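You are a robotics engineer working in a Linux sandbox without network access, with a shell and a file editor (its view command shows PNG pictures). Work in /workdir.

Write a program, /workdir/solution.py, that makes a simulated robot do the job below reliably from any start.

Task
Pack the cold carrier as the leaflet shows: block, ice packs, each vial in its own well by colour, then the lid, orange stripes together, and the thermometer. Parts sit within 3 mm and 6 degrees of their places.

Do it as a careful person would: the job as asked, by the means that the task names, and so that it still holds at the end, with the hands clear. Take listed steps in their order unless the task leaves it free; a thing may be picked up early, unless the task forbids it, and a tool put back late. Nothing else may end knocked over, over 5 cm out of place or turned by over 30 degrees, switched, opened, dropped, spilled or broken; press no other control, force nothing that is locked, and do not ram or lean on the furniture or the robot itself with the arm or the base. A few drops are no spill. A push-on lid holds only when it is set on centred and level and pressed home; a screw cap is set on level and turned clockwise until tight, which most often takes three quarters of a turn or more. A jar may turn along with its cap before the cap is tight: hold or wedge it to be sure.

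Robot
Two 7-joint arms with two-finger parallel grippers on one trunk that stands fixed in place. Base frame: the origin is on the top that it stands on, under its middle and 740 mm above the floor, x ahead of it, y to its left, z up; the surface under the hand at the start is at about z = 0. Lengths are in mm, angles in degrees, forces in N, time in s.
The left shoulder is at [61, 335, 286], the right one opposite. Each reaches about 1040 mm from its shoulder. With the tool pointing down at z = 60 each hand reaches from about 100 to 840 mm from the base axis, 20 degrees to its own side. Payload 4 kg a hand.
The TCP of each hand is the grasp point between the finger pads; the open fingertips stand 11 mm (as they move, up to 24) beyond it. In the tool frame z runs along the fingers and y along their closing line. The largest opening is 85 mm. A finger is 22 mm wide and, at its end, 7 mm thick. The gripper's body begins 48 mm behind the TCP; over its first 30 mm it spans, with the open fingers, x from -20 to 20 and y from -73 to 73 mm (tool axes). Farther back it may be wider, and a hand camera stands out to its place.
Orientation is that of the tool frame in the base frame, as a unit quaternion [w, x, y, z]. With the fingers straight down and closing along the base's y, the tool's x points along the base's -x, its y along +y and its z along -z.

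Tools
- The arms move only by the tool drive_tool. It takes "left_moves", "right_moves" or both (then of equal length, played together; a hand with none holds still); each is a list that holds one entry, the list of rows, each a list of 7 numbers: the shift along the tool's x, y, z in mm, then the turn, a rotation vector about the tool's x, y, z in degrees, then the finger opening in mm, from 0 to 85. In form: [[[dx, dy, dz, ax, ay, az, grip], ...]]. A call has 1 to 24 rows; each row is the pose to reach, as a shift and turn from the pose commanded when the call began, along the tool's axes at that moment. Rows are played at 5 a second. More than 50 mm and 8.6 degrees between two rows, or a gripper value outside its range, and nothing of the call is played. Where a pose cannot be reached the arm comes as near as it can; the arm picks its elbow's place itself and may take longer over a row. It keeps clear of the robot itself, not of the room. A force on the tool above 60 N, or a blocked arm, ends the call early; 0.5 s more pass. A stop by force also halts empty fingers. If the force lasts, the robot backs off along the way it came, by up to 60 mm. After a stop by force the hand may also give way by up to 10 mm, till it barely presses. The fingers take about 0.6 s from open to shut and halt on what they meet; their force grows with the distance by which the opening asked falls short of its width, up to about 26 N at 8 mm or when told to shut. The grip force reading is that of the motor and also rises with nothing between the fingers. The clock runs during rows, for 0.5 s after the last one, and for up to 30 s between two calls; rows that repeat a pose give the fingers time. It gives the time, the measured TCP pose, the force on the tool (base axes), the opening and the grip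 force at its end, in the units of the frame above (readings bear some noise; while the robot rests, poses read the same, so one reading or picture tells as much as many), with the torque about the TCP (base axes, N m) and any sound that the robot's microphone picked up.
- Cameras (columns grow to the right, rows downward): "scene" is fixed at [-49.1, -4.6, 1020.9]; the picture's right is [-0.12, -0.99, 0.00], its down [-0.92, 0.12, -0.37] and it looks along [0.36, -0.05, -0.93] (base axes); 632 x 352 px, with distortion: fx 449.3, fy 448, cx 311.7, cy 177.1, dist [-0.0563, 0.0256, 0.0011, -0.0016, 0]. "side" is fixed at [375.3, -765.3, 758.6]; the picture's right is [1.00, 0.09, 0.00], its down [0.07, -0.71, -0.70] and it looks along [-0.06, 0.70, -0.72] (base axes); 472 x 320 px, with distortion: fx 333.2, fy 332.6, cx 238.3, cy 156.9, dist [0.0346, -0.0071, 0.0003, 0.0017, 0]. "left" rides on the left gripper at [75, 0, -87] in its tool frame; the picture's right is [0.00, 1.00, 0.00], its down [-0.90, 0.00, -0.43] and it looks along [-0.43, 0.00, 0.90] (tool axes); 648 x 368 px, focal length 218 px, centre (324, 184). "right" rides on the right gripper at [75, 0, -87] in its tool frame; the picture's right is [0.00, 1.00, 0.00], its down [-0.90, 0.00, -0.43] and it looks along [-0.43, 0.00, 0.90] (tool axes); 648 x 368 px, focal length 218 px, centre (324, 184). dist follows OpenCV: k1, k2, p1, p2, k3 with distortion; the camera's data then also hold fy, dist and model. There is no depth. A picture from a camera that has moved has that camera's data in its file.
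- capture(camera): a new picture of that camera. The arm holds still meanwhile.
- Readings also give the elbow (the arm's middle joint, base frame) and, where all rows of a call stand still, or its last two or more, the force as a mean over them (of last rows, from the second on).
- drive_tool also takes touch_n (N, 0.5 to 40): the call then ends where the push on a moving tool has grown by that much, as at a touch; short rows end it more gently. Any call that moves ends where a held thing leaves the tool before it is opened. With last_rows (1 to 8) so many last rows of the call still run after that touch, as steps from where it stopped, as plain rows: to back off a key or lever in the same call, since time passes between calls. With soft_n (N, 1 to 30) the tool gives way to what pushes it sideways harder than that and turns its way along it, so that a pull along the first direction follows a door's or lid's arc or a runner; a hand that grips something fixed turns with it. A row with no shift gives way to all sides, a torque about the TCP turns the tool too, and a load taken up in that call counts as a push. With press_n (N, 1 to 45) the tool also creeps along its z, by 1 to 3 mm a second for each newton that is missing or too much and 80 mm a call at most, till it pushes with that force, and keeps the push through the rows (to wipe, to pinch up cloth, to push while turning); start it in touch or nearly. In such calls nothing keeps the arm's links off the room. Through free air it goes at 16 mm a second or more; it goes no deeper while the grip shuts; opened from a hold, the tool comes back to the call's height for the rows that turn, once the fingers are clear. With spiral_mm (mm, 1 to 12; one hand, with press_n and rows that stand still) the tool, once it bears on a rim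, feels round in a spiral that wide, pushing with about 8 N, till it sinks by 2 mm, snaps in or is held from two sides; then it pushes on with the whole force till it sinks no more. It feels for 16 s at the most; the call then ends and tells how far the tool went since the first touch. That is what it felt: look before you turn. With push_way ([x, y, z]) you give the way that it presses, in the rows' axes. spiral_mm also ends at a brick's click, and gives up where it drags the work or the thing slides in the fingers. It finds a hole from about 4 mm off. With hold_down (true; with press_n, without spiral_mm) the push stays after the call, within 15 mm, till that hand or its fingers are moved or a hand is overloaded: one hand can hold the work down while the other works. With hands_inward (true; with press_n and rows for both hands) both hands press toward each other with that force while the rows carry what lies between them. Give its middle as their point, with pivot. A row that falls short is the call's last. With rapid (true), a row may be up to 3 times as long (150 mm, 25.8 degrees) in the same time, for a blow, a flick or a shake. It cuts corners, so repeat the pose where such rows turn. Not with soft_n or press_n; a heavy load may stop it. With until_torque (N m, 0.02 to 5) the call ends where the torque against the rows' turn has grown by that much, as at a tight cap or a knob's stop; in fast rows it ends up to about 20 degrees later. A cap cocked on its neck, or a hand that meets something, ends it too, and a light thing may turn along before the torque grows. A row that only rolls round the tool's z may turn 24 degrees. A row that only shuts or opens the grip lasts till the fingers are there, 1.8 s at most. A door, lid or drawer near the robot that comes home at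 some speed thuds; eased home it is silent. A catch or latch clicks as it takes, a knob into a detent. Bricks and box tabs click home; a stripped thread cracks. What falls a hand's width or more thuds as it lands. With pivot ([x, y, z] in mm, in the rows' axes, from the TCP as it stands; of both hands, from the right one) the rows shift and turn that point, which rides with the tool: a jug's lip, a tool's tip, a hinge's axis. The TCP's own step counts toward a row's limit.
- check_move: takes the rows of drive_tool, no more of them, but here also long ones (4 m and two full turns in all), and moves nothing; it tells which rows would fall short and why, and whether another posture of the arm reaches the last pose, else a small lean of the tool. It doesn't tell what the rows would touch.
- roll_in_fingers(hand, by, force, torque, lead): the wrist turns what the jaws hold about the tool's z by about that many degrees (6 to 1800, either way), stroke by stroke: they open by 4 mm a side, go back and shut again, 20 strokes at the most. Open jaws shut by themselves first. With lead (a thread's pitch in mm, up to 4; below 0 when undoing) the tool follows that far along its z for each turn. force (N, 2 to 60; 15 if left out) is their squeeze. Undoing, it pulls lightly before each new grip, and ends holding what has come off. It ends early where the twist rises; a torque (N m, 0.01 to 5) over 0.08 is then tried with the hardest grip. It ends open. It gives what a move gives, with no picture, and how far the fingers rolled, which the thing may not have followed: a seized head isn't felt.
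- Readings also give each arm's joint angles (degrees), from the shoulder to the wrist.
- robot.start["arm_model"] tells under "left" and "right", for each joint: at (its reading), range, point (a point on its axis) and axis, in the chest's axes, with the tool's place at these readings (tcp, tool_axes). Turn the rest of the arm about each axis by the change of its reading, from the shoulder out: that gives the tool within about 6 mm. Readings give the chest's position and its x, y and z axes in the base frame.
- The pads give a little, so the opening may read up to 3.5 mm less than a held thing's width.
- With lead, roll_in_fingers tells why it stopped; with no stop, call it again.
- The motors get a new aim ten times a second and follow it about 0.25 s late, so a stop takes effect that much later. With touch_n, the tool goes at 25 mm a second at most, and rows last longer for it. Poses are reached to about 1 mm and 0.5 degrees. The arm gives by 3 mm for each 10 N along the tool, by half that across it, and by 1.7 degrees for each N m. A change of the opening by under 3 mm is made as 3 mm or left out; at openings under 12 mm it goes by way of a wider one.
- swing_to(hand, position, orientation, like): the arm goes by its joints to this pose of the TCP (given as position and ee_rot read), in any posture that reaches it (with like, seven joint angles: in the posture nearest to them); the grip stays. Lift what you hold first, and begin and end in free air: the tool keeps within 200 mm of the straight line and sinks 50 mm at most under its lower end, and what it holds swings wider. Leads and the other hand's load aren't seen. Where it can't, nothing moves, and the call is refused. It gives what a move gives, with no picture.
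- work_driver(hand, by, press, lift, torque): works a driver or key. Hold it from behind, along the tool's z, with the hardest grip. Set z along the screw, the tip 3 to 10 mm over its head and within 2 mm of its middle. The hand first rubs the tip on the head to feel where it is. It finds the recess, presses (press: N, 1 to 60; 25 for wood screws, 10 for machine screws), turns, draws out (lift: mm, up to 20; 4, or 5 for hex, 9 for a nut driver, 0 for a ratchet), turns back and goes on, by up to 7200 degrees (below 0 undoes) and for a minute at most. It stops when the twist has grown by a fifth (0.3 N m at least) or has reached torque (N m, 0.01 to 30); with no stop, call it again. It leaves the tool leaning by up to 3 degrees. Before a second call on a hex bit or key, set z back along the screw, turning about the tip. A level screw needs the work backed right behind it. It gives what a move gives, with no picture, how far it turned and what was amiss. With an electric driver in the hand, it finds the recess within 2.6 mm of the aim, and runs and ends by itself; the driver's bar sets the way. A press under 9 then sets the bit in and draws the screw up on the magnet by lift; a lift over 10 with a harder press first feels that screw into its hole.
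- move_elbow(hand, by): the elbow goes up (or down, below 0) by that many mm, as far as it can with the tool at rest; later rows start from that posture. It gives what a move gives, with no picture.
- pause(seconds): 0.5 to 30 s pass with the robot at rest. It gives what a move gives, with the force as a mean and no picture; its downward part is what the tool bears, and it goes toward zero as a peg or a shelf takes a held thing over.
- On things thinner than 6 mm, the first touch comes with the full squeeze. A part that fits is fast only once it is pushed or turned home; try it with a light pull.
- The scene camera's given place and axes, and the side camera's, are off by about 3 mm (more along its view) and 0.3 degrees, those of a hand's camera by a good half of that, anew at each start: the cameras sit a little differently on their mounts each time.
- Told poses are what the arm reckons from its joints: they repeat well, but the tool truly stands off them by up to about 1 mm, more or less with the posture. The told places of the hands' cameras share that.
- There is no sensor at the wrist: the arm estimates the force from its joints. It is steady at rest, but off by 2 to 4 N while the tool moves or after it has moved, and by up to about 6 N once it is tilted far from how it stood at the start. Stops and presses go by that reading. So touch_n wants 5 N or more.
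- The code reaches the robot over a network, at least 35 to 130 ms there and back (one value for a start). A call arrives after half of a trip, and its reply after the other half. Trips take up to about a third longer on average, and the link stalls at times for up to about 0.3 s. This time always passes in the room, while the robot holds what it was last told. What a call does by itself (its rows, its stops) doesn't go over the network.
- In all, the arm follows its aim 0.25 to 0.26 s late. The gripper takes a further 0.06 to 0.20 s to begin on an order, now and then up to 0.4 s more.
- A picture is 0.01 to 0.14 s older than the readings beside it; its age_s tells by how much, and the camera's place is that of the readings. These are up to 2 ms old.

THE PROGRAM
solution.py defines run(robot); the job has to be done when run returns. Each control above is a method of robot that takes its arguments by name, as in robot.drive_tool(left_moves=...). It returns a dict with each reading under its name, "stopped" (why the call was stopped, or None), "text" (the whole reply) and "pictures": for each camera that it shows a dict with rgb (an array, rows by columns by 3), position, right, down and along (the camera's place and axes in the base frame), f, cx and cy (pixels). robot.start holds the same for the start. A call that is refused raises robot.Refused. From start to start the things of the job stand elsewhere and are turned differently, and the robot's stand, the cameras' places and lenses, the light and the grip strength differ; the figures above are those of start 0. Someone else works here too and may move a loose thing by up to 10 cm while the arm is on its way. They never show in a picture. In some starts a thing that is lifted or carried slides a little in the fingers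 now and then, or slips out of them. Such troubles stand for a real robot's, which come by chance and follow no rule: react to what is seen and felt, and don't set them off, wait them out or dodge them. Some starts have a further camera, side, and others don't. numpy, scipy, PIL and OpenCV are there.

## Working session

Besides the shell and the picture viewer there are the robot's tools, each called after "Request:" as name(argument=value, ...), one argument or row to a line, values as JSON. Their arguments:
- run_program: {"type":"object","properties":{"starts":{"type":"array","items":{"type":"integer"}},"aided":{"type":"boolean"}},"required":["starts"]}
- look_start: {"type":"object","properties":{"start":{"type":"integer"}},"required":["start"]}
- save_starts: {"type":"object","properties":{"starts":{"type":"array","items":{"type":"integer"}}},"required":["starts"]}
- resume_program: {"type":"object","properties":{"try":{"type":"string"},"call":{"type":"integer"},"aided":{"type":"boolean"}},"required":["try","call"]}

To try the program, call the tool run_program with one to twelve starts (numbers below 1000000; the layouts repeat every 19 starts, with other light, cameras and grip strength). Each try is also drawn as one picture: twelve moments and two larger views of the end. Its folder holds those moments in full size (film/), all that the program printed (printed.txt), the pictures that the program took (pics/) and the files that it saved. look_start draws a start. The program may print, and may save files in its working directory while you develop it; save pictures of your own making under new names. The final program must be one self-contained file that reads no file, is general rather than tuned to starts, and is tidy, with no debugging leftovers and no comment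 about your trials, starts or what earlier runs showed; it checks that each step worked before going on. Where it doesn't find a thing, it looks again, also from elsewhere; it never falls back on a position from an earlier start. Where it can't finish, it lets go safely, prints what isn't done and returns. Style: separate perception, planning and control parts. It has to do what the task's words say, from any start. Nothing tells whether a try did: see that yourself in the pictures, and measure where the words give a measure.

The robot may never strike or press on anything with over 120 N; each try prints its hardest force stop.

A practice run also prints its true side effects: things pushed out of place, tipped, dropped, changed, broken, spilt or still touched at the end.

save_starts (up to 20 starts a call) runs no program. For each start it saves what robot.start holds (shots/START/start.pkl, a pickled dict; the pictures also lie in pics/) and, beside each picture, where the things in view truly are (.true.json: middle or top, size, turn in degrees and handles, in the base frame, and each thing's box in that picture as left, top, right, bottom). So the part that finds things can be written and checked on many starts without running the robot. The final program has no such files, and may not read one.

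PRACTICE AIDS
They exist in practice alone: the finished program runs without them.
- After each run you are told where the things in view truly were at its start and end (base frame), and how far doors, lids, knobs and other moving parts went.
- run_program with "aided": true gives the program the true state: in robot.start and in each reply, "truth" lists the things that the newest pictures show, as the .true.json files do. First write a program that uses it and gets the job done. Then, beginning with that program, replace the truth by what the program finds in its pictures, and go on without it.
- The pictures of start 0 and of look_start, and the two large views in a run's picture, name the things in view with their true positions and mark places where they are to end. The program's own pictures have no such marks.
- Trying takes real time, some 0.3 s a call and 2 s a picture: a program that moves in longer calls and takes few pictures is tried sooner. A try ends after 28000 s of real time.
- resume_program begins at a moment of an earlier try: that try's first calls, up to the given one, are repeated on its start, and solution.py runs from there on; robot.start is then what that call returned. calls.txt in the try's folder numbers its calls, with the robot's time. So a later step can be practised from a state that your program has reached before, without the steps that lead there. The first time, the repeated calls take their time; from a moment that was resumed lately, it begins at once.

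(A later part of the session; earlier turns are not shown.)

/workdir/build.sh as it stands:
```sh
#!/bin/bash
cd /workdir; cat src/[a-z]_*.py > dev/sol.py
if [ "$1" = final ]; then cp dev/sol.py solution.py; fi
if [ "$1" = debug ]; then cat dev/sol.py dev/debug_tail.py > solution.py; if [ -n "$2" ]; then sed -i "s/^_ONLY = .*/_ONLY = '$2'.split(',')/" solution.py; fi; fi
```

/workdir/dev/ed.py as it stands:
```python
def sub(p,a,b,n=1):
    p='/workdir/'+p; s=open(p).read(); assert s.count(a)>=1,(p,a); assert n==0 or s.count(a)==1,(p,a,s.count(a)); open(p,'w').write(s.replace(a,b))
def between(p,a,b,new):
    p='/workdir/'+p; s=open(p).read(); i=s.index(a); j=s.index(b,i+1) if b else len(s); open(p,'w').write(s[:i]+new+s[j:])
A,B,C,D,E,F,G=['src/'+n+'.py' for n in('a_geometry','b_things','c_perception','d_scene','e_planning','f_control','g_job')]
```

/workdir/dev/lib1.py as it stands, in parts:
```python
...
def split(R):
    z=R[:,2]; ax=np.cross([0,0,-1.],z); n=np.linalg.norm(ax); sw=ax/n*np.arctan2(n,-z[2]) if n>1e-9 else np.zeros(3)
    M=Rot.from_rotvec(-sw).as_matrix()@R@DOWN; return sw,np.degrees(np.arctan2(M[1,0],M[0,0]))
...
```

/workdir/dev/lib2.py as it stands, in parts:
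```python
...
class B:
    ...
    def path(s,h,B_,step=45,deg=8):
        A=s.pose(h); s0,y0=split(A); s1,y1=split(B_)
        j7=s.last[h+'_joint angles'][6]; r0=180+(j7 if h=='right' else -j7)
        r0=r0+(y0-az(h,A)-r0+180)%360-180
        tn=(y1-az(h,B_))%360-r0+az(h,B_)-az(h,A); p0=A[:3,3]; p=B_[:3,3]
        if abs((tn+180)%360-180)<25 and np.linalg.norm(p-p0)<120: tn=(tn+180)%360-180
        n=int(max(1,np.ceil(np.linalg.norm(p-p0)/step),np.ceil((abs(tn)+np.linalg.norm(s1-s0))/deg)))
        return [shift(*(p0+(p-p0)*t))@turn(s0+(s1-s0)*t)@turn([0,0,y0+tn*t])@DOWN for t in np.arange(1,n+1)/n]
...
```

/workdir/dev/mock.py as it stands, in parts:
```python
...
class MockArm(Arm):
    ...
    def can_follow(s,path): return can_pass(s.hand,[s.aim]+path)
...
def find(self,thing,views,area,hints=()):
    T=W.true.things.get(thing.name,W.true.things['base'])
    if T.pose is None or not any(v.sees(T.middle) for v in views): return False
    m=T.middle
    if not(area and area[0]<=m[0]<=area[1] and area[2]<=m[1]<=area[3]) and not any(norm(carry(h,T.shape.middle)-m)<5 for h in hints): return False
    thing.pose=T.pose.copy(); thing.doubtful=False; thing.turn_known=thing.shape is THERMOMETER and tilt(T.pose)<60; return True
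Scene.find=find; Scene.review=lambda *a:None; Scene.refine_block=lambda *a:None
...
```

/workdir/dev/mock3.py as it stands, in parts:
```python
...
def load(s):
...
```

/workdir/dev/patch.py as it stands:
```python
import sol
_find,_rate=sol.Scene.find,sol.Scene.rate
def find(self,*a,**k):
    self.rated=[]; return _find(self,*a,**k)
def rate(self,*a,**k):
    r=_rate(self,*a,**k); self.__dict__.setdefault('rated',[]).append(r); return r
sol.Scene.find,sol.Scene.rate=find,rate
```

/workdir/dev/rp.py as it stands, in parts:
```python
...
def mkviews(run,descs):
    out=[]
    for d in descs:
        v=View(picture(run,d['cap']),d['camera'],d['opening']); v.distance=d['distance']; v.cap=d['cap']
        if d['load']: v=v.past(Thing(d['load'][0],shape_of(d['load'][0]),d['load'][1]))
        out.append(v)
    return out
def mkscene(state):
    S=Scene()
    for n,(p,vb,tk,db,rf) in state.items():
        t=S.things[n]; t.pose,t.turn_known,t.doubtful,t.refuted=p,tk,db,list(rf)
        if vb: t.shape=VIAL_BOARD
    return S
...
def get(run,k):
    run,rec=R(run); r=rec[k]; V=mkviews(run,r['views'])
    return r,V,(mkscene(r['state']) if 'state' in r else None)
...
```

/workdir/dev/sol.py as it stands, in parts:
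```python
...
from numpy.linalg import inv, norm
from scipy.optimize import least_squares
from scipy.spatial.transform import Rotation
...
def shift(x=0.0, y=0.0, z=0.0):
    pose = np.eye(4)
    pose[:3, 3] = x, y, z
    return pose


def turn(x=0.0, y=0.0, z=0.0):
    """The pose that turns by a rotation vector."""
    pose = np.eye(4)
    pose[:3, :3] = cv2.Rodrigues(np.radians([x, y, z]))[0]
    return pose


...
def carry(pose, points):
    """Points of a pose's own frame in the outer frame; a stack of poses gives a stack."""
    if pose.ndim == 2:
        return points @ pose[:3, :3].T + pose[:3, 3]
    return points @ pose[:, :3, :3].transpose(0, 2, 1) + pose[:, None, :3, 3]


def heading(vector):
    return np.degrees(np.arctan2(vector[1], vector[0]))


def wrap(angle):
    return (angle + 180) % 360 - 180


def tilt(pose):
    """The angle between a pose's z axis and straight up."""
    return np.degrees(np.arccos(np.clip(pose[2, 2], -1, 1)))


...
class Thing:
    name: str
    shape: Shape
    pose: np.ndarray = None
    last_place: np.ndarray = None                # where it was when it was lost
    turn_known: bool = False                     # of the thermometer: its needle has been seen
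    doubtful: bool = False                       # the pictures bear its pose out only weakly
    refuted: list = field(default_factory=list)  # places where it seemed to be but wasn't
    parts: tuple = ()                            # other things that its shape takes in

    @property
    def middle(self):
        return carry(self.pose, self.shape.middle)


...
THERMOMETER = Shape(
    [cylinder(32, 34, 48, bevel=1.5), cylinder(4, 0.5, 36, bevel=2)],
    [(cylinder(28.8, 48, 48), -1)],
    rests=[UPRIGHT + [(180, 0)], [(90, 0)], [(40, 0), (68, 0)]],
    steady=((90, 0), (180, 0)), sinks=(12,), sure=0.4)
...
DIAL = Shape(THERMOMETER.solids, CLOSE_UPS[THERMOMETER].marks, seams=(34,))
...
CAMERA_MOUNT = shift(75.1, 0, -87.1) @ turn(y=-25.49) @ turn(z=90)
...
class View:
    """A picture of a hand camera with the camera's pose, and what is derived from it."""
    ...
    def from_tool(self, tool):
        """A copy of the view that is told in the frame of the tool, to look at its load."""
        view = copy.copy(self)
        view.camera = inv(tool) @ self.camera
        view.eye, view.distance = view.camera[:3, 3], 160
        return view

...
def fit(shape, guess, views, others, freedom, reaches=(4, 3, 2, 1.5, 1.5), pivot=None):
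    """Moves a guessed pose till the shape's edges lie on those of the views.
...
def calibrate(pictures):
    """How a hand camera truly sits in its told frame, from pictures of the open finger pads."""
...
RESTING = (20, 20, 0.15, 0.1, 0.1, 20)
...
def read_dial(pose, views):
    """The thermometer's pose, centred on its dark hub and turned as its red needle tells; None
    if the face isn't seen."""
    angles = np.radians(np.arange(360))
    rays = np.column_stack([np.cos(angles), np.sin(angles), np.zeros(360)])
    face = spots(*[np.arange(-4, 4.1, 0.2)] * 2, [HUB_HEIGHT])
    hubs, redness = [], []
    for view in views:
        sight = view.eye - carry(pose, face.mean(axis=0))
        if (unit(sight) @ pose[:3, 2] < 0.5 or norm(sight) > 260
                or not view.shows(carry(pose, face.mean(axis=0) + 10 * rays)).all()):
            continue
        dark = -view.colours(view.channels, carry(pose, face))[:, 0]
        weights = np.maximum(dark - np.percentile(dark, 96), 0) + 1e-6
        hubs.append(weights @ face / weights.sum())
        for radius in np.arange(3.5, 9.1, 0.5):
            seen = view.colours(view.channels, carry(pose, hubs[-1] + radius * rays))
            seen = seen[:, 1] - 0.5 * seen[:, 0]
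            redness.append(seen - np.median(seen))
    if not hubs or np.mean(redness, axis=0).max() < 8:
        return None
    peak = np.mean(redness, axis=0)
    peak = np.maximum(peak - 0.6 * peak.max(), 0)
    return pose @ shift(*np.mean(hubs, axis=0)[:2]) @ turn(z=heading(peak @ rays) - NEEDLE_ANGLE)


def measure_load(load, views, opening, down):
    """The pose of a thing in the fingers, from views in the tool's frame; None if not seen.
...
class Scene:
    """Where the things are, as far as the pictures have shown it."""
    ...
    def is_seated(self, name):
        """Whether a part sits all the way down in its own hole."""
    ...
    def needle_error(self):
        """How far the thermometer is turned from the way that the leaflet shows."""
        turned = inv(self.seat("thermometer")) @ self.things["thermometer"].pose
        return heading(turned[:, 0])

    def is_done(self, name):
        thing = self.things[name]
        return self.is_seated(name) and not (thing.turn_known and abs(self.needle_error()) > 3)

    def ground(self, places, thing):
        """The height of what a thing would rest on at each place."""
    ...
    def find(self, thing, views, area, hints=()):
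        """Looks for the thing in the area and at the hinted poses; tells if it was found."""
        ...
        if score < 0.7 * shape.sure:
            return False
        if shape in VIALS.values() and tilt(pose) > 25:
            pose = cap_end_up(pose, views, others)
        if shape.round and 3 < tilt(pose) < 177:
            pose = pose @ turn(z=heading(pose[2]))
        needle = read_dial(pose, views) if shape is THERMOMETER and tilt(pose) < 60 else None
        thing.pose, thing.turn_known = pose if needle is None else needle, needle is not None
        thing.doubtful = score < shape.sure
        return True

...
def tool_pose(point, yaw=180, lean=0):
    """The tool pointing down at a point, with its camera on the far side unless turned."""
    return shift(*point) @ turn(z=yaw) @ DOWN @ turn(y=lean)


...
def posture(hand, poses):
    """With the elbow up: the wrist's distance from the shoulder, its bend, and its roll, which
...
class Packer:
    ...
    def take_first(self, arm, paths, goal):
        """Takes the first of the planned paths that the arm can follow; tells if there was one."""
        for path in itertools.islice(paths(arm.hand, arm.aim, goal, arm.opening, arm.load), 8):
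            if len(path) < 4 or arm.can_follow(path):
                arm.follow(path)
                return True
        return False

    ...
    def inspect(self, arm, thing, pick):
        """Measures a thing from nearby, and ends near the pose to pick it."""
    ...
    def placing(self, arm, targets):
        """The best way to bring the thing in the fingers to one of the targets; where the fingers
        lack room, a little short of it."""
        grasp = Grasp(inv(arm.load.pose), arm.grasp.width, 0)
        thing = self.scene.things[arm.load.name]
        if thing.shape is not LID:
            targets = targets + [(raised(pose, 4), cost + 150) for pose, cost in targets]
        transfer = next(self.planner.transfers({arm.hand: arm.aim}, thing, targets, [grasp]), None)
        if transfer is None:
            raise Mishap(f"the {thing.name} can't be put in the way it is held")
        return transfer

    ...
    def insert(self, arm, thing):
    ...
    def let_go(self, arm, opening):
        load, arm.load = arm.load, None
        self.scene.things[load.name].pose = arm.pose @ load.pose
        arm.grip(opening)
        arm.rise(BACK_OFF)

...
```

View /workdir/view/a.png

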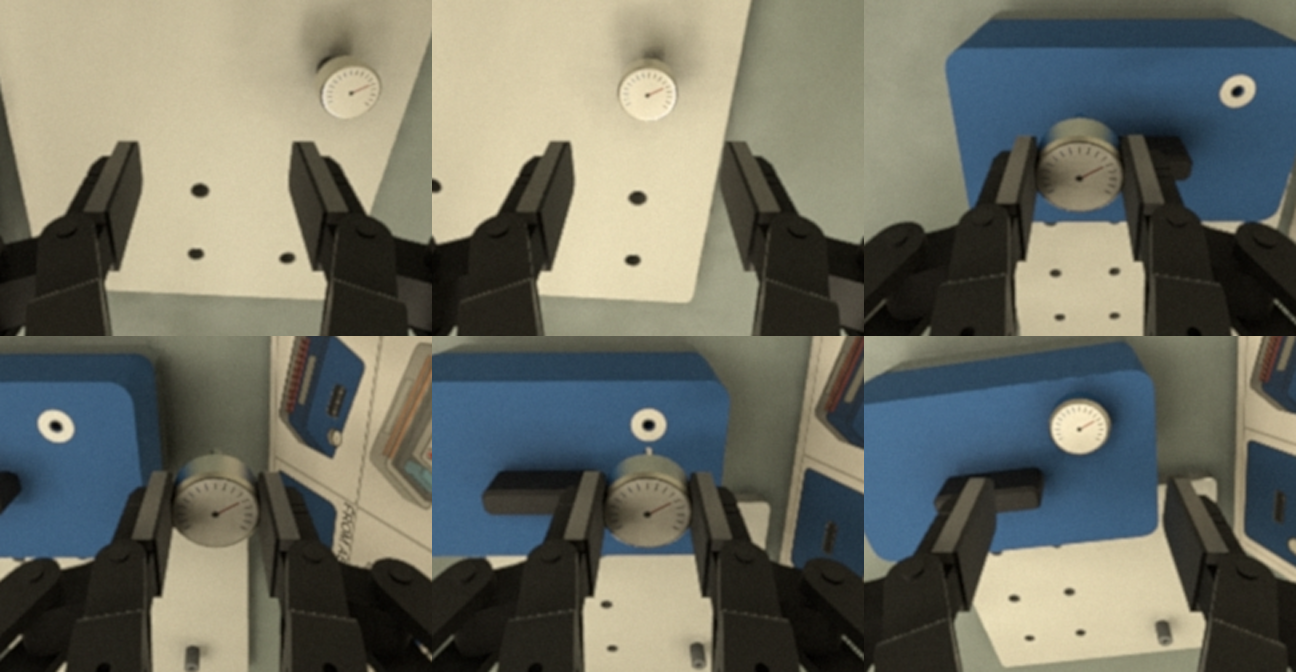

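Request:
run_program(
  starts=[205],
  aided=true,
)

```text
start 205: the program ran to its end; ended at 532 s after 398 calls; force stops 0; side effects: none; picture: runs/037_start205/film.png
truly, at the start (base frame, mm): cold carrier base middle [359.0, -86.0, 26.0], turned -2.0 degrees; cold block middle [462.0, -268.0, 37.0], turned -90.0 degrees; cold carrier lid middle [447.0, 208.0, 63.0], turned -90.0 degrees; frozen vial middle [362.0, -233.0, 29.0], turned -90.0 degrees; frozen vial middle [362.0, -308.0, 29.0], turned -90.0 degrees; frozen vial middle [362.0, -383.0, 29.0], turned -90.0 degrees; frozen vial middle [297.0, -233.0, 29.0], turned -90.0 degrees; frozen vial middle [297.0, -308.0, 29.0], turned -90.0 degrees; frozen vial middle [362.0, -467.0, 25.0], turned 2.0 degrees; ice pack middle [307.0, 258.0, 37.0], turned -90.0 degrees; ice pack middle [307.0, 158.0, 37.0], turned -90.0 degrees; dial thermometer middle [462.0, -383.0, 28.0], turned -90.0 degrees; vial board middle [387.0, -308.0, 19.0], turned -90.0 degrees; cold carrier leaflet middle [643.0, -63.0, 133.0], turned -89.0 degrees; ice pack board middle [387.0, 208.0, 8.0], turned -90.0 degrees
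truly, at the end (base frame, mm): cold carrier base middle [359.0, -86.0, 26.0], turned -2.0 degrees; cold block middle [359.0, -86.0, 45.0], turned -3.0 degrees; cold carrier lid middle [360.0, -86.0, 89.0], turned -2.0 degrees; frozen vial middle [358.0, -100.0, 65.0], turned -65.0 degrees; frozen vial middle [393.0, -102.0, 65.0], turned -43.0 degrees; frozen vial middle [327.0, -70.0, 65.0], turned -50.0 degrees; frozen vial middle [360.0, -72.0, 65.0], turned -74.0 degrees; frozen vial middle [394.0, -74.0, 65.0], turned -58.0 degrees; frozen vial middle [325.0, -98.0, 65.0], turned 75.0 degrees; ice pack middle [428.0, -89.0, 49.0], turned 177.0 degrees; ice pack middle [291.0, -84.0, 49.0], turned 178.0 degrees; dial thermometer middle [417.0, -54.0, 102.0], turned -4.0 degrees; teal t-shirt middle [404.0, 480.0, 49.0], its own corners (two of the hem, then the upper outer ends) [[413.0, 387.0, 10.0], [385.0, 490.0, 7.0], [534.0, 399.0, 17.0], [344.0, 412.0, 6.0]], the middle of its top edge [436.0, 589.0, 10.0], 12% lying open; laundry basket middle [427.0, 488.0, 43.0], turned 0.0 degrees; vial board middle [387.0, -308.0, 19.0], turned -90.0 degrees
The carrier is packed.
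calls 398 time 531.8 cpu 85
```

```bash
cd /workdir; grep -n "carry_out thermometer" runs/037_start205/log.txt; awk '/carry_out thermometer/{f=1} f' runs/037_start205/log.txt | cut -c1-190 | head -70; python3 - <<'E'
import json,numpy as np,sys
sys.path.insert(0,'dev'); from sol import *
for k in (374,383,386,388,396):
    j=json.load(open('runs/036_start205/pics/%d_right.json'%k))
    T=shift(*j['position']); T[:3,:3]=np.column_stack([j['right'],j['down'],j['along']]); T=T@inv(CAMERA_MOUNT)
    print(k,T[:3,3].round(1),'lean %.1f yaw %.1f'%(180-tilt(T),heading(-T[:,0])),np.round(posture('right',T)))
E
```

```text
358:== carry_out thermometer
== carry_out thermometer
  #358 484s l n19 (329.6,559.5,318.9 l0 y180) g60 w60.5 F[0, 1, -1] j[-2, 8, 45, 98, -5, 77, 48] 
== inspect right thermometer 
  #360 487s r n14 (465.1,-313.4,132.1 l0 y178) g54 w53.6 F[1, 0, 1] j[141, -38, 122, 110, 40, 55, -40] 
  #362 488s r n3 (463.1,-384.0,133.4 l0 y178) g54 w53.6 F[-2, 0, 0] j[130, -39, 120, 110, 41, 56, -31] 
find[71] thermometer ok 0.69/0.51 hint 0.69 [462.2,-383.0,27.5 t0.0 y-89.6] err(0.2,0.0,-0.5) true t0 y-90.0 needle -87.2 1.0s
== pick right thermometer c9 pick(462.2,-383.0,63.2 l0 y165) place(416.7,-54.3,137.2 l0 y-107) o54/46
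  #365 492s r n6 (461.7,-383.5,87.3 l0 y165) g54 w53.6 F[0, -2, -1] j[136, -41, 129, 113, 44, 47, -46] 
  #366 493s r n6 (462.1,-382.9,74.8 l0 y165) g54 w53.6 F[-1, -1, -1] j[136, -42, 130, 114, 46, 46, -48] {'touch_n': 9}
  #367 495s r n5 (461.9,-382.8,62.3 l0 y165) g54 w53.6 F[1, -1, 1] j[138, -43, 132, 114, 47, 44, -49] {'touch_n': 9}
  #368 496s r n1 (462.2,-382.8,63.4 l0 y165) g0 w31.7 F[0, -1, 0] j[137, -43, 132, 114, 47, 44, -49] 
== insert right thermometer
  #369 check: right hand would fall short: row 17, 18, 19 (row 17: joint 1 at its end (1 is at the shoulder); short by 6.0 mm and 1.0 degrees; another posture of the arm reaches the last pos
  #370 check: right hand would fall short: row 20, 21 (row 20: joint 1 at its end (1 is at the shoulder); short by 12.0 mm and 0.0 degrees; another posture of the arm reaches the last pose)
  #371 check: right hand would fall short: row 20, 21 (row 20: joint 1 at its end (1 is at the shoulder); short by 11.0 mm and 0.0 degrees; another posture of the arm reaches the last pose)
  #372 check: right hand would fall short: row 12 (row 12: joint 1 at its end (1 is at the shoulder); short by 54.0 mm and 0.0 degrees; another posture of the arm reaches the last pose)
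  #373 check: right hand would fall short: row 19, 21, 22 (row 19: joint 1 at its end (1 is at the shoulder); short by 12.0 mm and 1.0 degrees; another posture of the arm reaches the last po
  #374 check: right hand would fall short: row 13 (row 13: joint 1 at its end (1 is at the shoulder); short by 34.0 mm and 0.0 degrees; another posture of the arm reaches the last pose)
  #375 check: right hand would fall short: row 12 (row 12: joint 1 at its end (1 is at the shoulder); short by 41.0 mm and 1.0 degrees; another posture of the arm reaches the last pose)
  #376 check: right hand would fall short: row 13 (row 13: joint 1 at its end (1 is at the shoulder); short by 40.0 mm and 0.0 degrees; another posture of the arm reaches the last pose)
  #378 501s r n12 (378.9,-333.0,349.2 l0 y180) g0 w31.7 F[1, 0, -1] j[91, -10, 82, 99, 10, 82, -10] 
  #379 505s r swing_to n1 (380.0,-332.8,349.8 l0 y180) g0 w31.7 F[0, -2, 2] j[78, -1, 78, 99, 1, 81, 0] {'hand': 'right', 'position': [380.0, -333.0, 350.0], 'orientation': [0.0, 1.0, -6.123
  #381 509s r n16 (333.7,-28.4,198.5 l0 y-107) g0 w31.7 F[0, 0, 0] j[84, 25, 51, 105, -22, 60, 48] 
  #384 511s r n5 (499.5,-80.3,198.1 l0 y-107) g0 w31.7 F[-1, -1, -1] j[57, 37, 47, 85, -28, 70, 66] 
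  #386 513s r n3 (415.8,-54.3,197.6 l0 y-107) g0 w31.7 F[0, 0, 0] j[70, 31, 49, 97, -25, 64, 59] 
load[72] kept 0.47 slid 0.54 foot moved [ 1.1 -0.1 -1.2] turn [-0.   1.4  0. ] [416.1,-54.0,162.9 t1.6 y-2.5] err(1.1,0.0,1.9) true t0 y-3.0 0.1s
find[73] lid ok 0.80/0.17 hint 0.80 [360.7,-85.6,89.2 t0.1 y-2.3] err(0.7,0.4,0.2) true t0 y-2.0  1.1s
   place (418.2,-53.5,138.2 l1 y-108)
  #388 516s r n5 (418.2,-53.9,185.1 l1 y-108) g0 w31.7 F[0, 0, 0] j[69, 33, 48, 96, -26, 64, 59] {'touch_n': 7}
  #389 517s r n4 (418.4,-53.5,177.5 l1 y-107) g0 w31.7 F[0, 0, 1] j[69, 33, 48, 97, -26, 63, 59] {'touch_n': 7}
  #390 521s r n18 (417.8,-53.2,138.1 l1 y-107) g0 w31.7 F[0, -1, 1] j[68, 36, 46, 100, -29, 58, 62] {'touch_n': 7} STOP row 16 (right hand): touch
== let_go right 
  #391 522s r n1 (417.8,-53.2,138.0 l1 y-107) g46 w46.4 F[0, -1, 0] j[68, 36, 46, 100, -29, 57, 62] 
  #392 524s r n4 (418.3,-53.3,188.1 l1 y-107) g46 w46.4 F[0, 0, -1] j[69, 32, 48, 96, -25, 64, 58] 
== verify right thermometer
  #393 525s r n4 (418.1,-51.9,208.5 l1 y-107) g60 w60.5 F[0, -1, -1] j[70, 31, 50, 94, -24, 68, 58] 
  #395 526s r n3 (351.8,-31.1,208.1 l1 y-107) g60 w60.5 F[1, -1, 0] j[81, 26, 50, 101, -21, 64, 49] 
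find[74] lid ok 0.76/0.15 hint 0.76 [360.4,-85.4,88.9 t0.0 y-2.3] err(0.4,0.6,-0.1) true t0 y-2.0  0.8s
find[75] thermometer ok 0.57/0.00 hint 0.57 [418.1,-53.3,102.9 t0.0 y-3.1] err(1.1,0.7,0.9) true t0 y-4.0 needle -0.8 0.1s
== leave 
  #398 532s r n18 (330.7,-560.0,322.2 l0 y-180) g60 w60.5 F[1, 0, -1] j[74, -23, 93, 98, 24, 82, 15] 
374 [ 463.8 -383.7  133.6] lean 0.0 yaw -176.0 [439.  46. 192.]
383 [333.4 -49.8 197.9] lean 0.6 yaw -92.5 [452.  55. 222.]
386 [501.9 -57.8 197. ] lean 0.0 yaw -92.5 [566.  66. 236.]
388 [416.9 -53.9 197.8] lean 0.0 yaw -92.5 [506.  60. 229.]
396 [418.2 -50.8 207.3] lean 1.9 yaw -100.0 [520.  64. 221.]
```

```bash
cd /workdir/dev; export OMP_NUM_THREADS=1 OPENBLAS_NUM_THREADS=1; cat > t1.py <<'E'
import json,glob,sys
from sol import *
D='../runs/036_start205/pics/'
def pic(f):
    j=json.load(open(f[:-4]+'.json')); j['rgb']=cv2.imread(f)[...,::-1].copy()
    T=shift(*j['position']); T[:3,:3]=Rotation.from_matrix(np.column_stack([j['right'],j['down'],j['along']])).as_matrix()
    return j,T
fs=sorted(glob.glob(D+'*_right.png')); fs=[f for f in fs if not f.endswith('000_right.png')]
lens=calibrate([pic(f)[0] for f in fs[:6]])
def view(k,w):
    j,T=pic(D+'%d_right.png'%k); return View(j,T@lens,w),T@inv(CAMERA_MOUNT)
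S=Scene(); th=S.things['thermometer']
vs=[view(k,54)[0] for k in (372,374)]
g=shift(462,-383,3.5); p=fit(DIAL,g,vs,[],RESTING); p=read_dial(p,vs); print('standing',carry(p,THERMOMETER.middle).round(1),heading(p[:,0]))
seen=[view(k,31.7) for k in (386,388)]; close=[v.from_tool(t) for v,t in seen]
tool=seen[-1][1]
pick=tool_pose((*p[:2,3],63.2),180)
rel=inv(tool)@shift(*tool[:2,3],tool[2,3]-63.2+3.5)@turn(z=-2.3)
L=Thing('thermometer',THERMOMETER,rel)
held=measure_load(L,close,31.7,-tool[2,:3]); print('held',(tool@held)[:3,3].round(1),tilt(tool@held),heading((tool@held)[:,0]))
for c in (close,close[:1],close[1:]):
    d=read_dial(held,c); print('dial',None if d is None else (heading((tool@d)[:,0]),(inv(held)@d)[:3,3].round(2)))
v,t=view(396,60); p=fit(DIAL,shift(417,-53,78),[v],[],RESTING); print('end',heading(read_dial(p,[v])[:,0]))
E
python3 t1.py
```

```text
standing [ 462.4 -383.3   27.6] -90.22757507402795
held [416.9 -52.3 139. ] 2.1820299106255057 -2.297399505045626
dial (np.float64(6.6226473345793835), array([0.02, 0.7 , 0.  ]))
dial (np.float64(3.5514882439200024), array([0.01, 0.68, 0.  ]))
dial (np.float64(15.5338288081837), array([0.03, 0.71, 0.  ]))
end -9.537013944789505
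```

```bash
cd /workdir/dev; sed -n 76,160p debug_tail.py | cut -c1-220; cat rp.py | cut -c1-200 | head -50
```

```text
        return r
    setattr(cls, name, g)


def _desc(views):
    return [dict(cap=v.cap, camera=v.camera, opening=v.opening_, distance=v.distance, load=getattr(v, "load_", None)) for v in views]


def _state(scene):
    return {n: (None if t.pose is None else t.pose.copy(), t.shape is VIAL_BOARD, t.turn_known, t.doubtful, list(t.refuted)) for n, t in scene.things.items()}


def _view_init(r, memo, self, picture, camera, opening):
    self.cap, self.opening_ = picture.get("cap"), opening


def _past(r, memo, self, load):
    r.load_ = (load.name, load.pose)


def _pic(r, memo, self):
    r[0]["cap"] = _G["cap"]


def _find_before(self, thing, views, area, hints=()):
    _G["rec"].append(dict(kind="find", n=_G["n"], name=thing.name, state=_state(self), views=_desc(views), area=area, hints=list(hints), truth=_G["truth"]))
    _G["rated"] = []
    return _time.process_time()


def _rate(r, memo, self, thing, guess, views, bare):
    _G.setdefault("rated", []).append(r)


def _find(r, memo, self, thing, views, area, hints=()):
    R = sorted(_G["rated"], key=lambda p: -p[0])
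    best = R[0]
    other = max([s for s, p in R if norm(carry(p, thing.shape.middle) - carry(best[1], thing.shape.middle)) > 5] or [0])
    hint = _G["rated"][0][0] if hints else 0
    _log('find[%d] %s %s %.2f/%.2f hint %.2f %s %s%s %.1fs' % (
        len(_G["rec"]) - 1, thing.name, 'ok' if r else 'NOT FOUND', best[0], other, hint, _vs_truth(thing.name, thing.shape, thing.pose if r else best[1]),
        'DOUBT ' if r and thing.doubtful else '', 'needle %.1f' % self.needle_error() if r and thing.turn_known else '', _time.process_time() - memo))


def _block(r, memo, self, views):
    _log('block', _vs_truth("block", BLOCK, self.things["block"].pose), 'vs seat %.2f %.2f' % apart(self.things["block"].pose, self.seat("block")))


_measure_load = measure_load


def measure_load(load, views, opening, down):
    _G["rec"].append(dict(kind="load", n=_G["n"], name=load.name, pose=load.pose, views=_desc(views), opening=opening, truth=_G["truth"], tool=_G["tool"]))
    t = _time.process_time()
    pose = _measure_load(load, views, opening, down)
    sc = [(0 if p is None else judge(CLOSE_UPS.get(load.shape, load.shape), p, views[-1:], [], held=True)[0],) for p in (load.pose, pose)]
    if pose is None:
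        _log('load[%d] NOT SEEN %.2f %.2f' % (len(_G["rec"]) - 1, sc[0][0], sc[1][0]))
    else:
        _log('load[%d] kept %.2f slid %.2f foot moved %s turn %s %s %.1fs' % (len(_G["rec"]) - 1, sc[0][0], sc[1][0], np.round(pose[:3, 3] - load.pose[:3, 3], 1),
             np.round(rotation_vector(pose @ inv(load.pose)), 1), _vs_truth(load.name, load.shape, _G["tool"] @ pose), _time.process_time() - t))
    return pose


def _look(r, memo, self):
    _G["tool"] = r[1]


def _say(label):
    def before(self, *a, **k):
        _log('== %s %s' % (label, ' '.join(x.name if isinstance(x, Thing) else x.hand if isinstance(x, Arm) else
             'c%.0f pick%s place%s o%d/%d' % (x.cost, _d(x.pick), _d(x.place), x.opening, x.release) if isinstance(x, Transfer) else '' for x in a)))
    return before


def _lined(r, memo, self, *a):
    _log('   place', _d(r.place))


def _mishap_init(self, *a):
    Exception.__init__(self, *a)
    _log('!! MISHAP', *a)


_run = run
import sys; sys.path.insert(0,'/workdir/dev')
import pickle, json, glob, os, time
from sol import *
import sol
from tv import draw, crop
_C={}
import patch
def picture(run,cap):
    n,h=cap; d='/workdir/runs/%s/'%run
    if ('p',run) not in _C:
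        caps=[int(l.split()[0]) for l in open(d+'calls.txt') if 'capture' in l]
        fs=sorted((f[:-4] for f in glob.glob(d+'pics/*.png') if not os.path.basename(f).startswith('000')),key=lambda f:int(os.path.basename(f).split('_')[0]))
        _C['p',run]=dict(zip(caps[-len(fs):],fs))
    f=_C['p',run][n]
    p=json.load(open(f+'.json')); p['rgb']=cv2.imread(f+'.png')[:,:,::-1].copy(); return p
def shape_of(name): return Scene().things[name].shape
def mkviews(run,descs):
    out=[]
    for d in descs:
        v=View(picture(run,d['cap']),d['camera'],d['opening']); v.distance=d['distance']; v.cap=d['cap']
        if d['load']: v=v.past(Thing(d['load'][0],shape_of(d['load'][0]),d['load'][1]))
        out.append(v)
    return out
def mkscene(state):
    S=Scene()
    for n,(p,vb,tk,db,rf) in state.items():
        t=S.things[n]; t.pose,t.turn_known,t.doubtful,t.refuted=p,tk,db,list(rf)
        if vb: t.shape=VIAL_BOARD
    return S
def R(run):
    run=os.path.basename(glob.glob('/workdir/runs/%s*'%run)[0])
    if run not in _C: _C[run]=pickle.load(open('/workdir/runs/%s/rec.pkl'%run,'rb'))
    return run,_C[run]
def get(run,k):
    run,rec=R(run); r=rec[k]; V=mkviews(run,r['views'])
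    return r,V,(mkscene(r['state']) if 'state' in r else None)
def tile(ims,cols):
    h=max(i.shape[0] for i in ims); w=max(i.shape[1] for i in ims); rows=-(-len(ims)//cols)
    out=np.zeros((rows*h,cols*w,3),'u1')
    for k,i in enumerate(ims): out[k//cols*h:k//cols*h+i.shape[0],k%cols*w:k%cols*w+i.shape[1]]=i
    return out
if __name__=='__main__':
    # rp.py run k k k : redo finds/loads and draw
    ims=[]
    for k in map(int,sys.argv[2:]):
        r,V,S=get(sys.argv[1],k)
        if r['kind']=='find':
            th=S.things[r['name']]; ok=S.find(th,V,r['area'],r['hints']); sc,p=max(S.rated,key=lambda q:q[0]); T=Thing(th.name,th.shape,p); O=S.known(th)
            print(k,r['name'],ok,round(sc,2),np.round(judge(th.shape,p,V,O),2),np.round(judge(th.shape,p,[v.without(O) for v in V],O),2))
        else:
```

```bash
cd /workdir/dev; export OMP_NUM_THREADS=1 OPENBLAS_NUM_THREADS=1; cat > nd0.py <<'E'
"""Collects dial readings (pose, views, true yaw) from aided runs."""
from rp import *
out=[]
for d in sorted(glob.glob('../runs/0[23]*_start*/rec.pkl')):
    run=d.split('/')[2]
    if int(run[:3])<27: continue
    try: rec=pickle.load(open(d,'rb'))
    except Exception as e: continue
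    for k,r in enumerate(rec):
        if r['name']!='thermometer' or len(r['views'])>3: continue
        tr=[t for t in r['truth'] if t['name']=='dial thermometer' and 'centre' in t]
        if not tr or tr[0].get('tilt',0)>20: continue
        V=mkviews(run,r['views'])
        if r['kind']=='load':
            p=measure_load(Thing('t',THERMOMETER,r['pose']),V,r['opening'],-r['tool'][2,:3]); frame=r['tool']
        else:
            S=mkscene(r['state']); th=S.things['thermometer']; frame=np.eye(4)
            p=th.pose if r['hints'] and S.find(th,V,None,r['hints']) and (p:=th.pose) is not None else None
        if p is not None: out.append(dict(run=run,k=k,kind=r['kind'],pose=p,frame=frame,views=r['views'],yaw=tr[0]['yaw']))
pickle.dump(out,open('../view/dials.pkl','wb')); print(len(out))
E
time python3 nd0.py; grep -c " ok " /tmp/mock3.txt; grep -A3 "\*\*" /tmp/mock3.txt | cut -c1-150
```

```text
78
1013 6 seed 0 **FAIL the yellow vial won't go in calls 159 rows 1158 pics 74 swings 0 13s
       Trying again: the yellow vial can't be taken where it seems to be.
       Trying again: the yellow vial can't be taken where it seems to be.
1014 7 seed 0 ok calls 229 rows 1606 pics 83 swings 0 28s
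--
1051 6 seed 0 **FAIL the yellow vial won't go in calls 159 rows 1152 pics 74 swings 0 13s
       Trying again: the yellow vial can't be taken where it seems to be.
       Trying again: the yellow vial can't be taken where it seems to be.
1052 7 seed 0 ok calls 223 rows 1502 pics 83 swings 0 29sTraceback (most recent call last):
  File "/workdir/dev/nd0.py", line 13, in <module>
    V=mkviews(run,r['views'])
  File "/workdir/dev/rp.py", line 20, in mkviews
    v=View(picture(run,d['cap']),d['camera'],d['opening']); v.distance=d['distance']; v.cap=d['cap']
           ~~~~~~~^^^^^^^^^^^^^^
  File "/workdir/dev/rp.py", line 14, in picture
    f=_C['p',run][n]
      ~~~~~~~~~~~^^^
KeyError: 481

real	0m6.699s
user	0m6.636s
sys	0m0.189s
```

```bash
cd /workdir/dev; export OMP_NUM_THREADS=1 OPENBLAS_NUM_THREADS=1; sed -i "s/^        V=mkviews(run,r\['views'\])/        try: V=mkviews(run,r['views'])\n        except KeyError: print('skip',run,k); continue/" nd0.py; time python3 nd0.py | tail -8; cat > nd1.py <<'E'
from rp import *
import importlib,sys
def evaluate(fn,show=3):
    res={'load':[],'find':[]}
    for c in pickle.load(open('../view/dials.pkl','rb')):
        V=mkviews(c['run'],c['views']); d=fn(c['pose'],V)
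        e=np.nan if d is None else wrap(heading((c['frame']@d)[:,0])-c['yaw'])
        res[c['kind']].append((e,c['run'],c['k']))
    for k,v in res.items():
        e=np.array([x[0] for x in v]); print(k,len(e),'none',np.isnan(e).sum(),'mean %.2f sd %.2f'%(np.nanmean(e),np.nanstd(e)),[('%.1f'%x[0],x[1][4:],x[2]) for x in sorted(v,key=lambda x:-abs(np.nan_to_num(x[0],nan=99)))[:show]])
if __name__=='__main__': evaluate(read_dial,6)
E
python3 nd1.py
```

```text
skip 028_start128 67
skip 028_start128 68
skip 028_start128 71
skip 029_start128 37
skip 029_start128 38
skip 029_start128 41
155
load 48 none 14 mean 0.49 sd 1.26 [('nan', 'start123', 68), ('nan', 'start125', 76), ('nan', 'start130', 67), ('nan', 'start132', 67), ('nan', 'start136', 67), ('nan', 'start142', 70)]
find 107 none 0 mean -0.09 sd 0.55 [('-1.6', 'start162', 70), ('1.6', 'start161', 73), ('1.5', 'start125', 80), ('-1.2', 'start142', 76), ('-1.1', 'start120', 65), ('1.0', 'start148', 71)]
real	0m28.203s
user	0m28.347s
sys	0m0.571s
```

```bash
cd /workdir/dev; export OMP_NUM_THREADS=1 OPENBLAS_NUM_THREADS=1; cat > e1.py <<'E'
from ed import *
sub(D,'''            redness.append(seen - np.median(seen))
    if not hubs or np.mean(redness, axis=0).max() < 8:
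        return None
    peak = np.mean(redness, axis=0)
    peak = np.maximum(peak - 0.6 * peak.max(), 0)
''','''            redness.append(seen - median_filter(seen, 75, mode="wrap"))
    if not hubs or np.mean(redness, axis=0).max() < 6:
        return None
    peak = np.mean(redness, axis=0)
    peak = np.maximum(peak - 0.6 * peak.max(), 0) * (rays @ rays[peak.argmax()] > 0.95)
''')
sub(A,'from scipy.optimize','from scipy.ndimage import median_filter\nfrom scipy.optimize')
E
python3 e1.py; cd ..; ./build.sh; cd dev; python3 t1.py; cat > t2.py <<'E'
from nd1 import *
import inspect,sol
src=inspect.getsource(sol.read_dial).replace('    peak = np.mean(redness, axis=0)\n','    peak = np.mean(redness, axis=0); PK.append((peak.max(), (peak*(rays @ rays[peak.argmax()] < 0.9)).max()))\n').replace('< 6:','< 0:')
sol.PK=[]; exec(src,sol.__dict__)
evaluate(sol.read_dial,0)
pk=np.array(sol.PK); print(np.sort(pk[:,0])[:12].round(1),np.sort(pk[:,1])[-6:].round(1),np.sort(pk[:,1]/pk[:,0])[-6:].round(2))
res=[]
for c in pickle.load(open('../view/dials.pkl','rb')):
    V=mkviews(c['run'],c['views']); n=len(sol.PK); d=sol.read_dial(c['pose'],V)
    if d is not None: res.append((round(wrap(heading((c['frame']@d)[:,0])-c['yaw']),1),c['kind'],c['run'][4:],round(float(sol.PK[-1][0]),1)))
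print(sorted(res,key=lambda x:-abs(x[0]))[:8])
E
python3 t2.py
```

```text
standing [ 462.4 -383.3   27.6] -90.24664091900803
held [416.9 -52.3 139. ] 2.1820299106255057 -2.297399505045626
dial (np.float64(-2.027201824556092), array([0.02, 0.7 , 0.  ]))
dial (np.float64(-1.9408600053031135), array([0.01, 0.68, 0.  ]))
dial (np.float64(-2.1149918377182764), array([0.03, 0.71, 0.  ]))
end -9.493753891407222
load 48 none 14 mean 0.48 sd 1.26 []
find 107 none 0 mean -0.08 sd 0.55 []
[ 8.8 17.3 22.5 22.5 22.9 23.  23.  24.  24.3 24.3 24.7 24.9] [2.5 2.6 2.6 2.8 2.8 2.9] [0.08 0.08 0.09 0.09 0.1  0.11]
[(np.float64(3.9), 'load', 'start156', 44.1), (np.float64(3.6), 'load', 'start146', 31.0), (np.float64(2.4), 'load', 'start137', 63.2), (np.float64(1.9), 'load', 'start127', 31.4), (np.float64(-1.7), 'load', 'start135', 80.4), (np.float64(1.7), 'load', 'start145', 59.8), (np.float64(-1.7), 'load', 'start160', 42.7), (np.float64(1.6), 'find', 'start161', 88.2)]
```

```bash
cd /workdir; cat runs/02[89]_*/log.txt runs/03*/log.txt | grep "MISHAP" | sed 's/first \|second //; s/[a-z]* vial/vial/; s/\[.*\]//' | sort | uniq -c | sort -rn; cat runs/02[89]_*/log.txt runs/03*/log.txt | grep -o "joint [0-9, ]* at its end" | sort | uniq -c | sort -rn | head; python3 - <<'E'
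import re,glob,pickle,numpy as np
m=pickle.load(open('shots/0/start.pkl','rb'))['arm_model']['right']
print([j['range'] for j in (m['joints'] if 'joints' in m else m)] if not isinstance(m,str) else m)
J=[]
for f in glob.glob('runs/03*/log.txt'):
    for l in open(f):
        q=re.match(r'  #\d+ \d+s (\w) .* j(\[.*?\]) (.*)',l)
        if q and 'touch_n' in q[3]: J.append((f[5:17],q[1],eval(q[2])))
A=np.array([j[2] for j in J]); print(len(A)); print(np.percentile(A,[0,0.5,2,50,98,99.5,100],axis=0).round())
print(sorted({(j[0],j[1]) for j in J if abs(j[2][0])>132}))
E
```

```text
      8 !! MISHAP a swing was refused: it found no way there; nothing moved
      5 !! MISHAP the vial has slipped
      5 !! MISHAP the ice pack has slipped
      3 !! MISHAP the fingers didn't close on the lid
      2 !! MISHAP the block has slipped
    120 joint 6, 7 at its end
     27 joint 1 at its end
      6 joint 5, 7 at its endTraceback (most recent call last):
  File "<stdin>", line 3, in <module>
TypeError: string indices must be integers, not 'str'
```

```bash
cd /workdir; grep -l "swing was refused" runs/02[89]_*/log.txt runs/03*/log.txt; python3 - <<'E'
import re,glob,pickle,numpy as np,json
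m=pickle.load(open('shots/0/start.pkl','rb'))['arm_model']
print(re.findall(r'range[^\]]*\]',str(m))[:7])
J=[]
for f in glob.glob('runs/03*/log.txt'):
    for l in open(f):
        q=re.match(r'  #\d+ \d+s (\w) .* j(\[.*?\]) (.*)',l)
        if q and 'touch_n' in q[3]: J.append((f[5:17],q[1],eval(q[2])))
A=np.array([j[2] for j in J]); print(len(A)); print(np.percentile(A,[0,0.5,2,50,98,99.5,100],axis=0).round())
print(sorted({(j[0],j[1]) for j in J if abs(j[2][0])>140}))
E
```

```text
runs/028_start128/log.txt
["range': [[-175.0, 175.0]", "range': [[-175.0, 175.0]"]
2162
[[-120.  -75. -152.   45. -120.  -18. -142.]
 [ -86.  -47. -141.   50.  -68.   22. -132.]
 [ -49.   13.  -61.   59.  -43.   24. -117.]
 [  22.   33.  -20.  110.   14.   47.   -4.]
 [  92.   64.   53.  136.   50.   85.  105.]
 [ 121.   76.  117.  138.   64.   99.  132.]
 [ 140.   90.  143.  140.  153.  108.  139.]]
[]
```

```bash
cd /workdir; python3 - <<'E'
import re,pickle,json
m=pickle.load(open('shots/0/start.pkl','rb'))['arm_model']
print(type(m)); print(str(m)[:1500])
E
grep -B3 -A3 "swing was refused" runs/028_start128/log.txt | head -12 | cut -c1-200; awk '/first_survey/{f=1} {print}' runs/037_start205/log.txt | grep "s r" | sed 's/.*#\([0-9]*\) .*n[0-9]* \((.*)\) g.* j\(\[[^]]*\]\).*/\1 \2 \3/' | awk 'NR%6==1' | head -40
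```

```text
<class 'dict'>
{'left': {'at': [7.19, 20.8, -30.75, 83.81, 10.69, 78.32, 141.56], 'range': [[-175.0, 175.0], [-126.0, 126.0], [-175.0, 175.0], [2.0, 145.0], [-175.0, 175.0], [-117.0, 117.0], [-175.0, 175.0]], 'point': [[60.0, 330.0, -128.3], [60.7, 335.3, 0.0], [135.6, 332.3, 196.7], [206.0, 317.9, 394.5], [362.1, 185.9, 353.5], [443.3, 121.3, 332.0], [443.1, 121.2, 164.5]], 'axis': [[0.0, 0.0, -1.0], [0.1251, 0.9921, 0.0], [0.3523, -0.0444, 0.9348], [0.5817, 0.7929, -0.1816], [0.7668, -0.609, -0.2026], [0.6219, 0.7831, 0.0001], [-0.0001, 0.0002, -1.0]], 'slides': [False, False, False, False, False, False, False], 'tcp': [443.1, 121.2, 22.5], 'tool_axes': [[-1.0, 0.0002, 0.0001], [0.0002, 1.0, 0.0002], [-0.0001, 0.0002, -1.0]]}, 'right': {'at': [-48.56, 36.99, -89.3, 91.49, 37.03, 88.38, 138.16], 'range': [[-175.0, 175.0], [-126.0, 126.0], [-175.0, 175.0], [2.0, 145.0], [-175.0, 175.0], [-117.0, 117.0], [-175.0, 175.0]], 'point': [[60.0, -330.0, -128.3], [56.0, -333.6, 0.0], [135.0, -432.7, 168.1], [215.4, -523.7, 340.0], [367.5, -381.0, 337.9], [446.3, -310.3, 335.0], [446.3, -310.2, 167.5]], 'axis': [[0.0, 0.0, 1.0], [0.7496, 0.6619, 0.0], [-0.3982, 0.451, -0.7988], [-0.5195, 0.6068, 0.6016], [-0.7454, -0.666, 0.0281], [-0.6662, 0.7457, -0.0005], [-0.0004, 0.0003, 1.0]], 'slides': [False, False, False, False, False, False, False], 'tcp': [446.3, -310.3, 25.5], 'tool_axes': [[-1.0, 0.0011, -0.0004], [0.0011, 1.0, -0.0003], [0.0004, -0.0003, -1.0]]}}
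  #245 check: left hand would fall short: row 1, 2, 3, 4, 5 (row 1: the arm would meet the other arm; short by 73.0 mm and 0.0 degrees; another posture of the arm reaches the last pose)
  #246 323s l n13 (72.1,-186.5,127.7 l2 y40) g35 w35.6 F[0, -1, 1] j[69, 44, -36, 86, 30, 61, 28]  {'left hand out of reach, approached as far as the arm can': 'row 1 (row 1: the arm would meet the ot
  #247 swing_to REFUSED it found no way there; nothing moved
!! MISHAP a swing was refused: it found no way there; nothing moved
== recover 
  #248 324s l n4 (72.1,-186.5,127.7 l2 y40) g35 w35.6 F[0, -2, 1] j[69, 44, -36, 86, 30, 61, 28]  {'left hand out of reach, approached as far as the arm can': 'row 1 (row 1: the arm would meet the oth
== carry_out yellow vial
--
  #259 check: left hand would fall short: row 1, 2, 3, 4, 5 (row 1: the arm would meet the other arm; short by 73.0 mm and 0.0 degrees; another posture of the arm reaches the last pose)
  #260 327s l n13 (72.1,-186.5,127.7 l2 y40) g35 w35.6 F[0, -2, 1] j[69, 44, -36, 86, 30, 61, 28]  {'left hand out of reach, approached as far as the arm can': 'row 1 (row 1: the arm would meet the ot
  #261 swing_to REFUSED it found no way there; nothing moved
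!! MISHAP a swing was refused: it found no way there; nothing moved
5 (379.3,-331.7,350.2 l0 y-172) [68, -1, 69, 99, 1, 81, 8]
18 (479.0,-260.3,299.8 l0 y180) [39, 19, 41, 89, -13, 77, 3]
57 (462.5,-268.2,91.3 l0 y-90) [23, 31, 20, 112, -16, 40, 98]
67 (360.8,-85.6,126.3 l0 y-2) [38, 25, -1, 113, 1, 42, 138]
74 (360.3,-86.1,144.2 l0 y-2) [36, 23, -3, 111, 1, 46, 138]
86 (307.7,158.8,80.8 l0 y-0) [61, 45, -3, 82, 3, 52, 115]
98 (291.4,-83.7,131.7 l1 y-92) [64, 20, 22, 122, -10, 40, 52]
107 (329.7,-560.2,320.1 l0 y-180) [76, -16, 103, 98, 16, 79, 24]
147 (362.0,-383.3,60.4 l0 y168) [26, 34, 50, 133, -50, 34, 50]
158 (326.9,-70.4,96.5 l0 y-152) [79, 33, 48, 119, -36, 43, 20]
168 (310.5,-226.0,128.5 l10 y-154) [65, 26, 56, 126, -23, 52, 32]
178 (408.6,-121.0,148.2 l10 y-138) [63, 37, 48, 99, -24, 66, 35]
186 (363.1,-68.7,146.0 l10 y-138) [71, 36, 46, 101, -25, 65, 27]
197 (299.7,-308.3,72.2 l10 y176) [42, 32, 53, 135, -39, 42, 37]
208 (398.5,-71.2,135.8 l10 y-153) [66, 41, 49, 96, -30, 69, 19]
215 (441.2,-126.8,164.9 l11 y-153) [58, 39, 49, 92, -27, 74, 25]
226 (363.6,-467.9,57.6 l0 y165) [10, 36, 49, 128, -49, 37, 60]
237 (326.2,-97.1,97.8 l1 y-123) [71, 29, 40, 122, -28, 39, 46]
247 (362.7,-233.0,130.9 l0 y-157) [59, 23, 53, 126, -27, 43, 36]
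258 (312.6,-48.4,164.0 l1 y-137) [83, 25, 47, 112, -22, 53, 18]
267 (359.1,-99.2,146.3 l1 y-138) [72, 26, 46, 115, -24, 49, 30]
277 (358.7,-101.0,107.1 l5 y-143) [67, 28, 41, 122, -34, 37, 35]
288 (358.5,-99.1,134.7 l5 y-138) [72, 25, 46, 120, -27, 41, 33]
295 (306.9,-51.1,165.3 l5 y-138) [88, 21, 50, 118, -22, 46, 17]
306 (362.6,-308.0,60.5 l0 y175) [38, 32, 47, 133, -47, 32, 41]
318 (393.0,-100.6,96.6 l1 y-138) [64, 35, 42, 112, -31, 46, 38]
360 (465.1,-313.4,132.1 l0 y178) [141, -38, 122, 110, 40, 55, -40]
378 (378.9,-333.0,349.2 l0 y180) [91, -10, 82, 99, 10, 82, -10]
389 (418.4,-53.5,177.5 l1 y-107) [69, 33, 48, 97, -26, 63, 59]
398 (330.7,-560.0,322.2 l0 y-180) [74, -23, 93, 98, 24, 82, 15]
```

```bash
cd /workdir/dev; cat > e1.py <<'E'
from ed import *
sub(B,'''    turn_known: bool = False ''','''    confirmed: bool = False                      # it has been seen since it was last let go
    turn_known: bool = False ''')
sub(D,'''        thing = self.things[name]
        return self.is_seated(name) and not (thing.turn_known and abs(self.needle_error()) > 3)
''','''        thing = self.things[name]
        return (thing.confirmed and self.is_seated(name)
                and not (thing.turn_known and abs(self.needle_error()) > 3))
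''')
sub(D,'''        thing.doubtful = score < shape.sure
''','''        thing.confirmed, thing.doubtful = True, score < shape.sure
''')
sub(G,'''        load, arm.load = arm.load, None
        self.scene.things[load.name].pose = arm.pose @ load.pose
''','''        thing = self.scene.things[arm.load.name]
        thing.pose, thing.confirmed, arm.load = arm.pose @ arm.load.pose, False, None
''')
sub(G,'if len(path) < 4 or arm.can_follow(path):','if arm.can_follow(path):')
sub('dev/mock.py','thing.doubtful=False; thing.turn_known','thing.doubtful=False; thing.confirmed=True; thing.turn_known')
E
python3 e1.py; cd ..; ./build.sh debug; cd dev; export OMP_NUM_THREADS=1 OPENBLAS_NUM_THREADS=1; python3 mock.py "[1]" "[61,64,62]"; cd ..; python3 - <<'E'
import cv2,glob,numpy as np
fs=sorted(glob.glob('runs/036_start203/pics/*.png'))
print([f[-13:] for f in fs[-26:]])
ims=[cv2.imread(f)[40:368,100:548] for f in fs[-17:-8]]
cv2.imwrite('view/a.png',np.vstack([np.hstack(ims[k:k+3]) for k in (0,3,6)]))
E
```

```text
61 4 seed 1 ok calls 251 rows 1749 pics 103 swings 0 38s
64 7 seed 1 ok calls 287 rows 2038 pics 119 swings 0 18s
62 5 seed 1 ok calls 249 rows 1676 pics 103 swings 0 40s
['324_right.png', '327_right.png', '330_right.png', '337_right.png', '339_right.png', '343_right.png', '345_right.png', '353_right.png', '356_right.png', '360_right.png', '367_right.png', '369_right.png', '/375_left.png', '/377_left.png', '/385_left.png', '/388_left.png', '/391_left.png', '/401_left.png', '/403_left.png', '408_right.png', '410_right.png', '419_right.png', '422_right.png', '424_right.png', '432_right.png', '434_right.png']
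```

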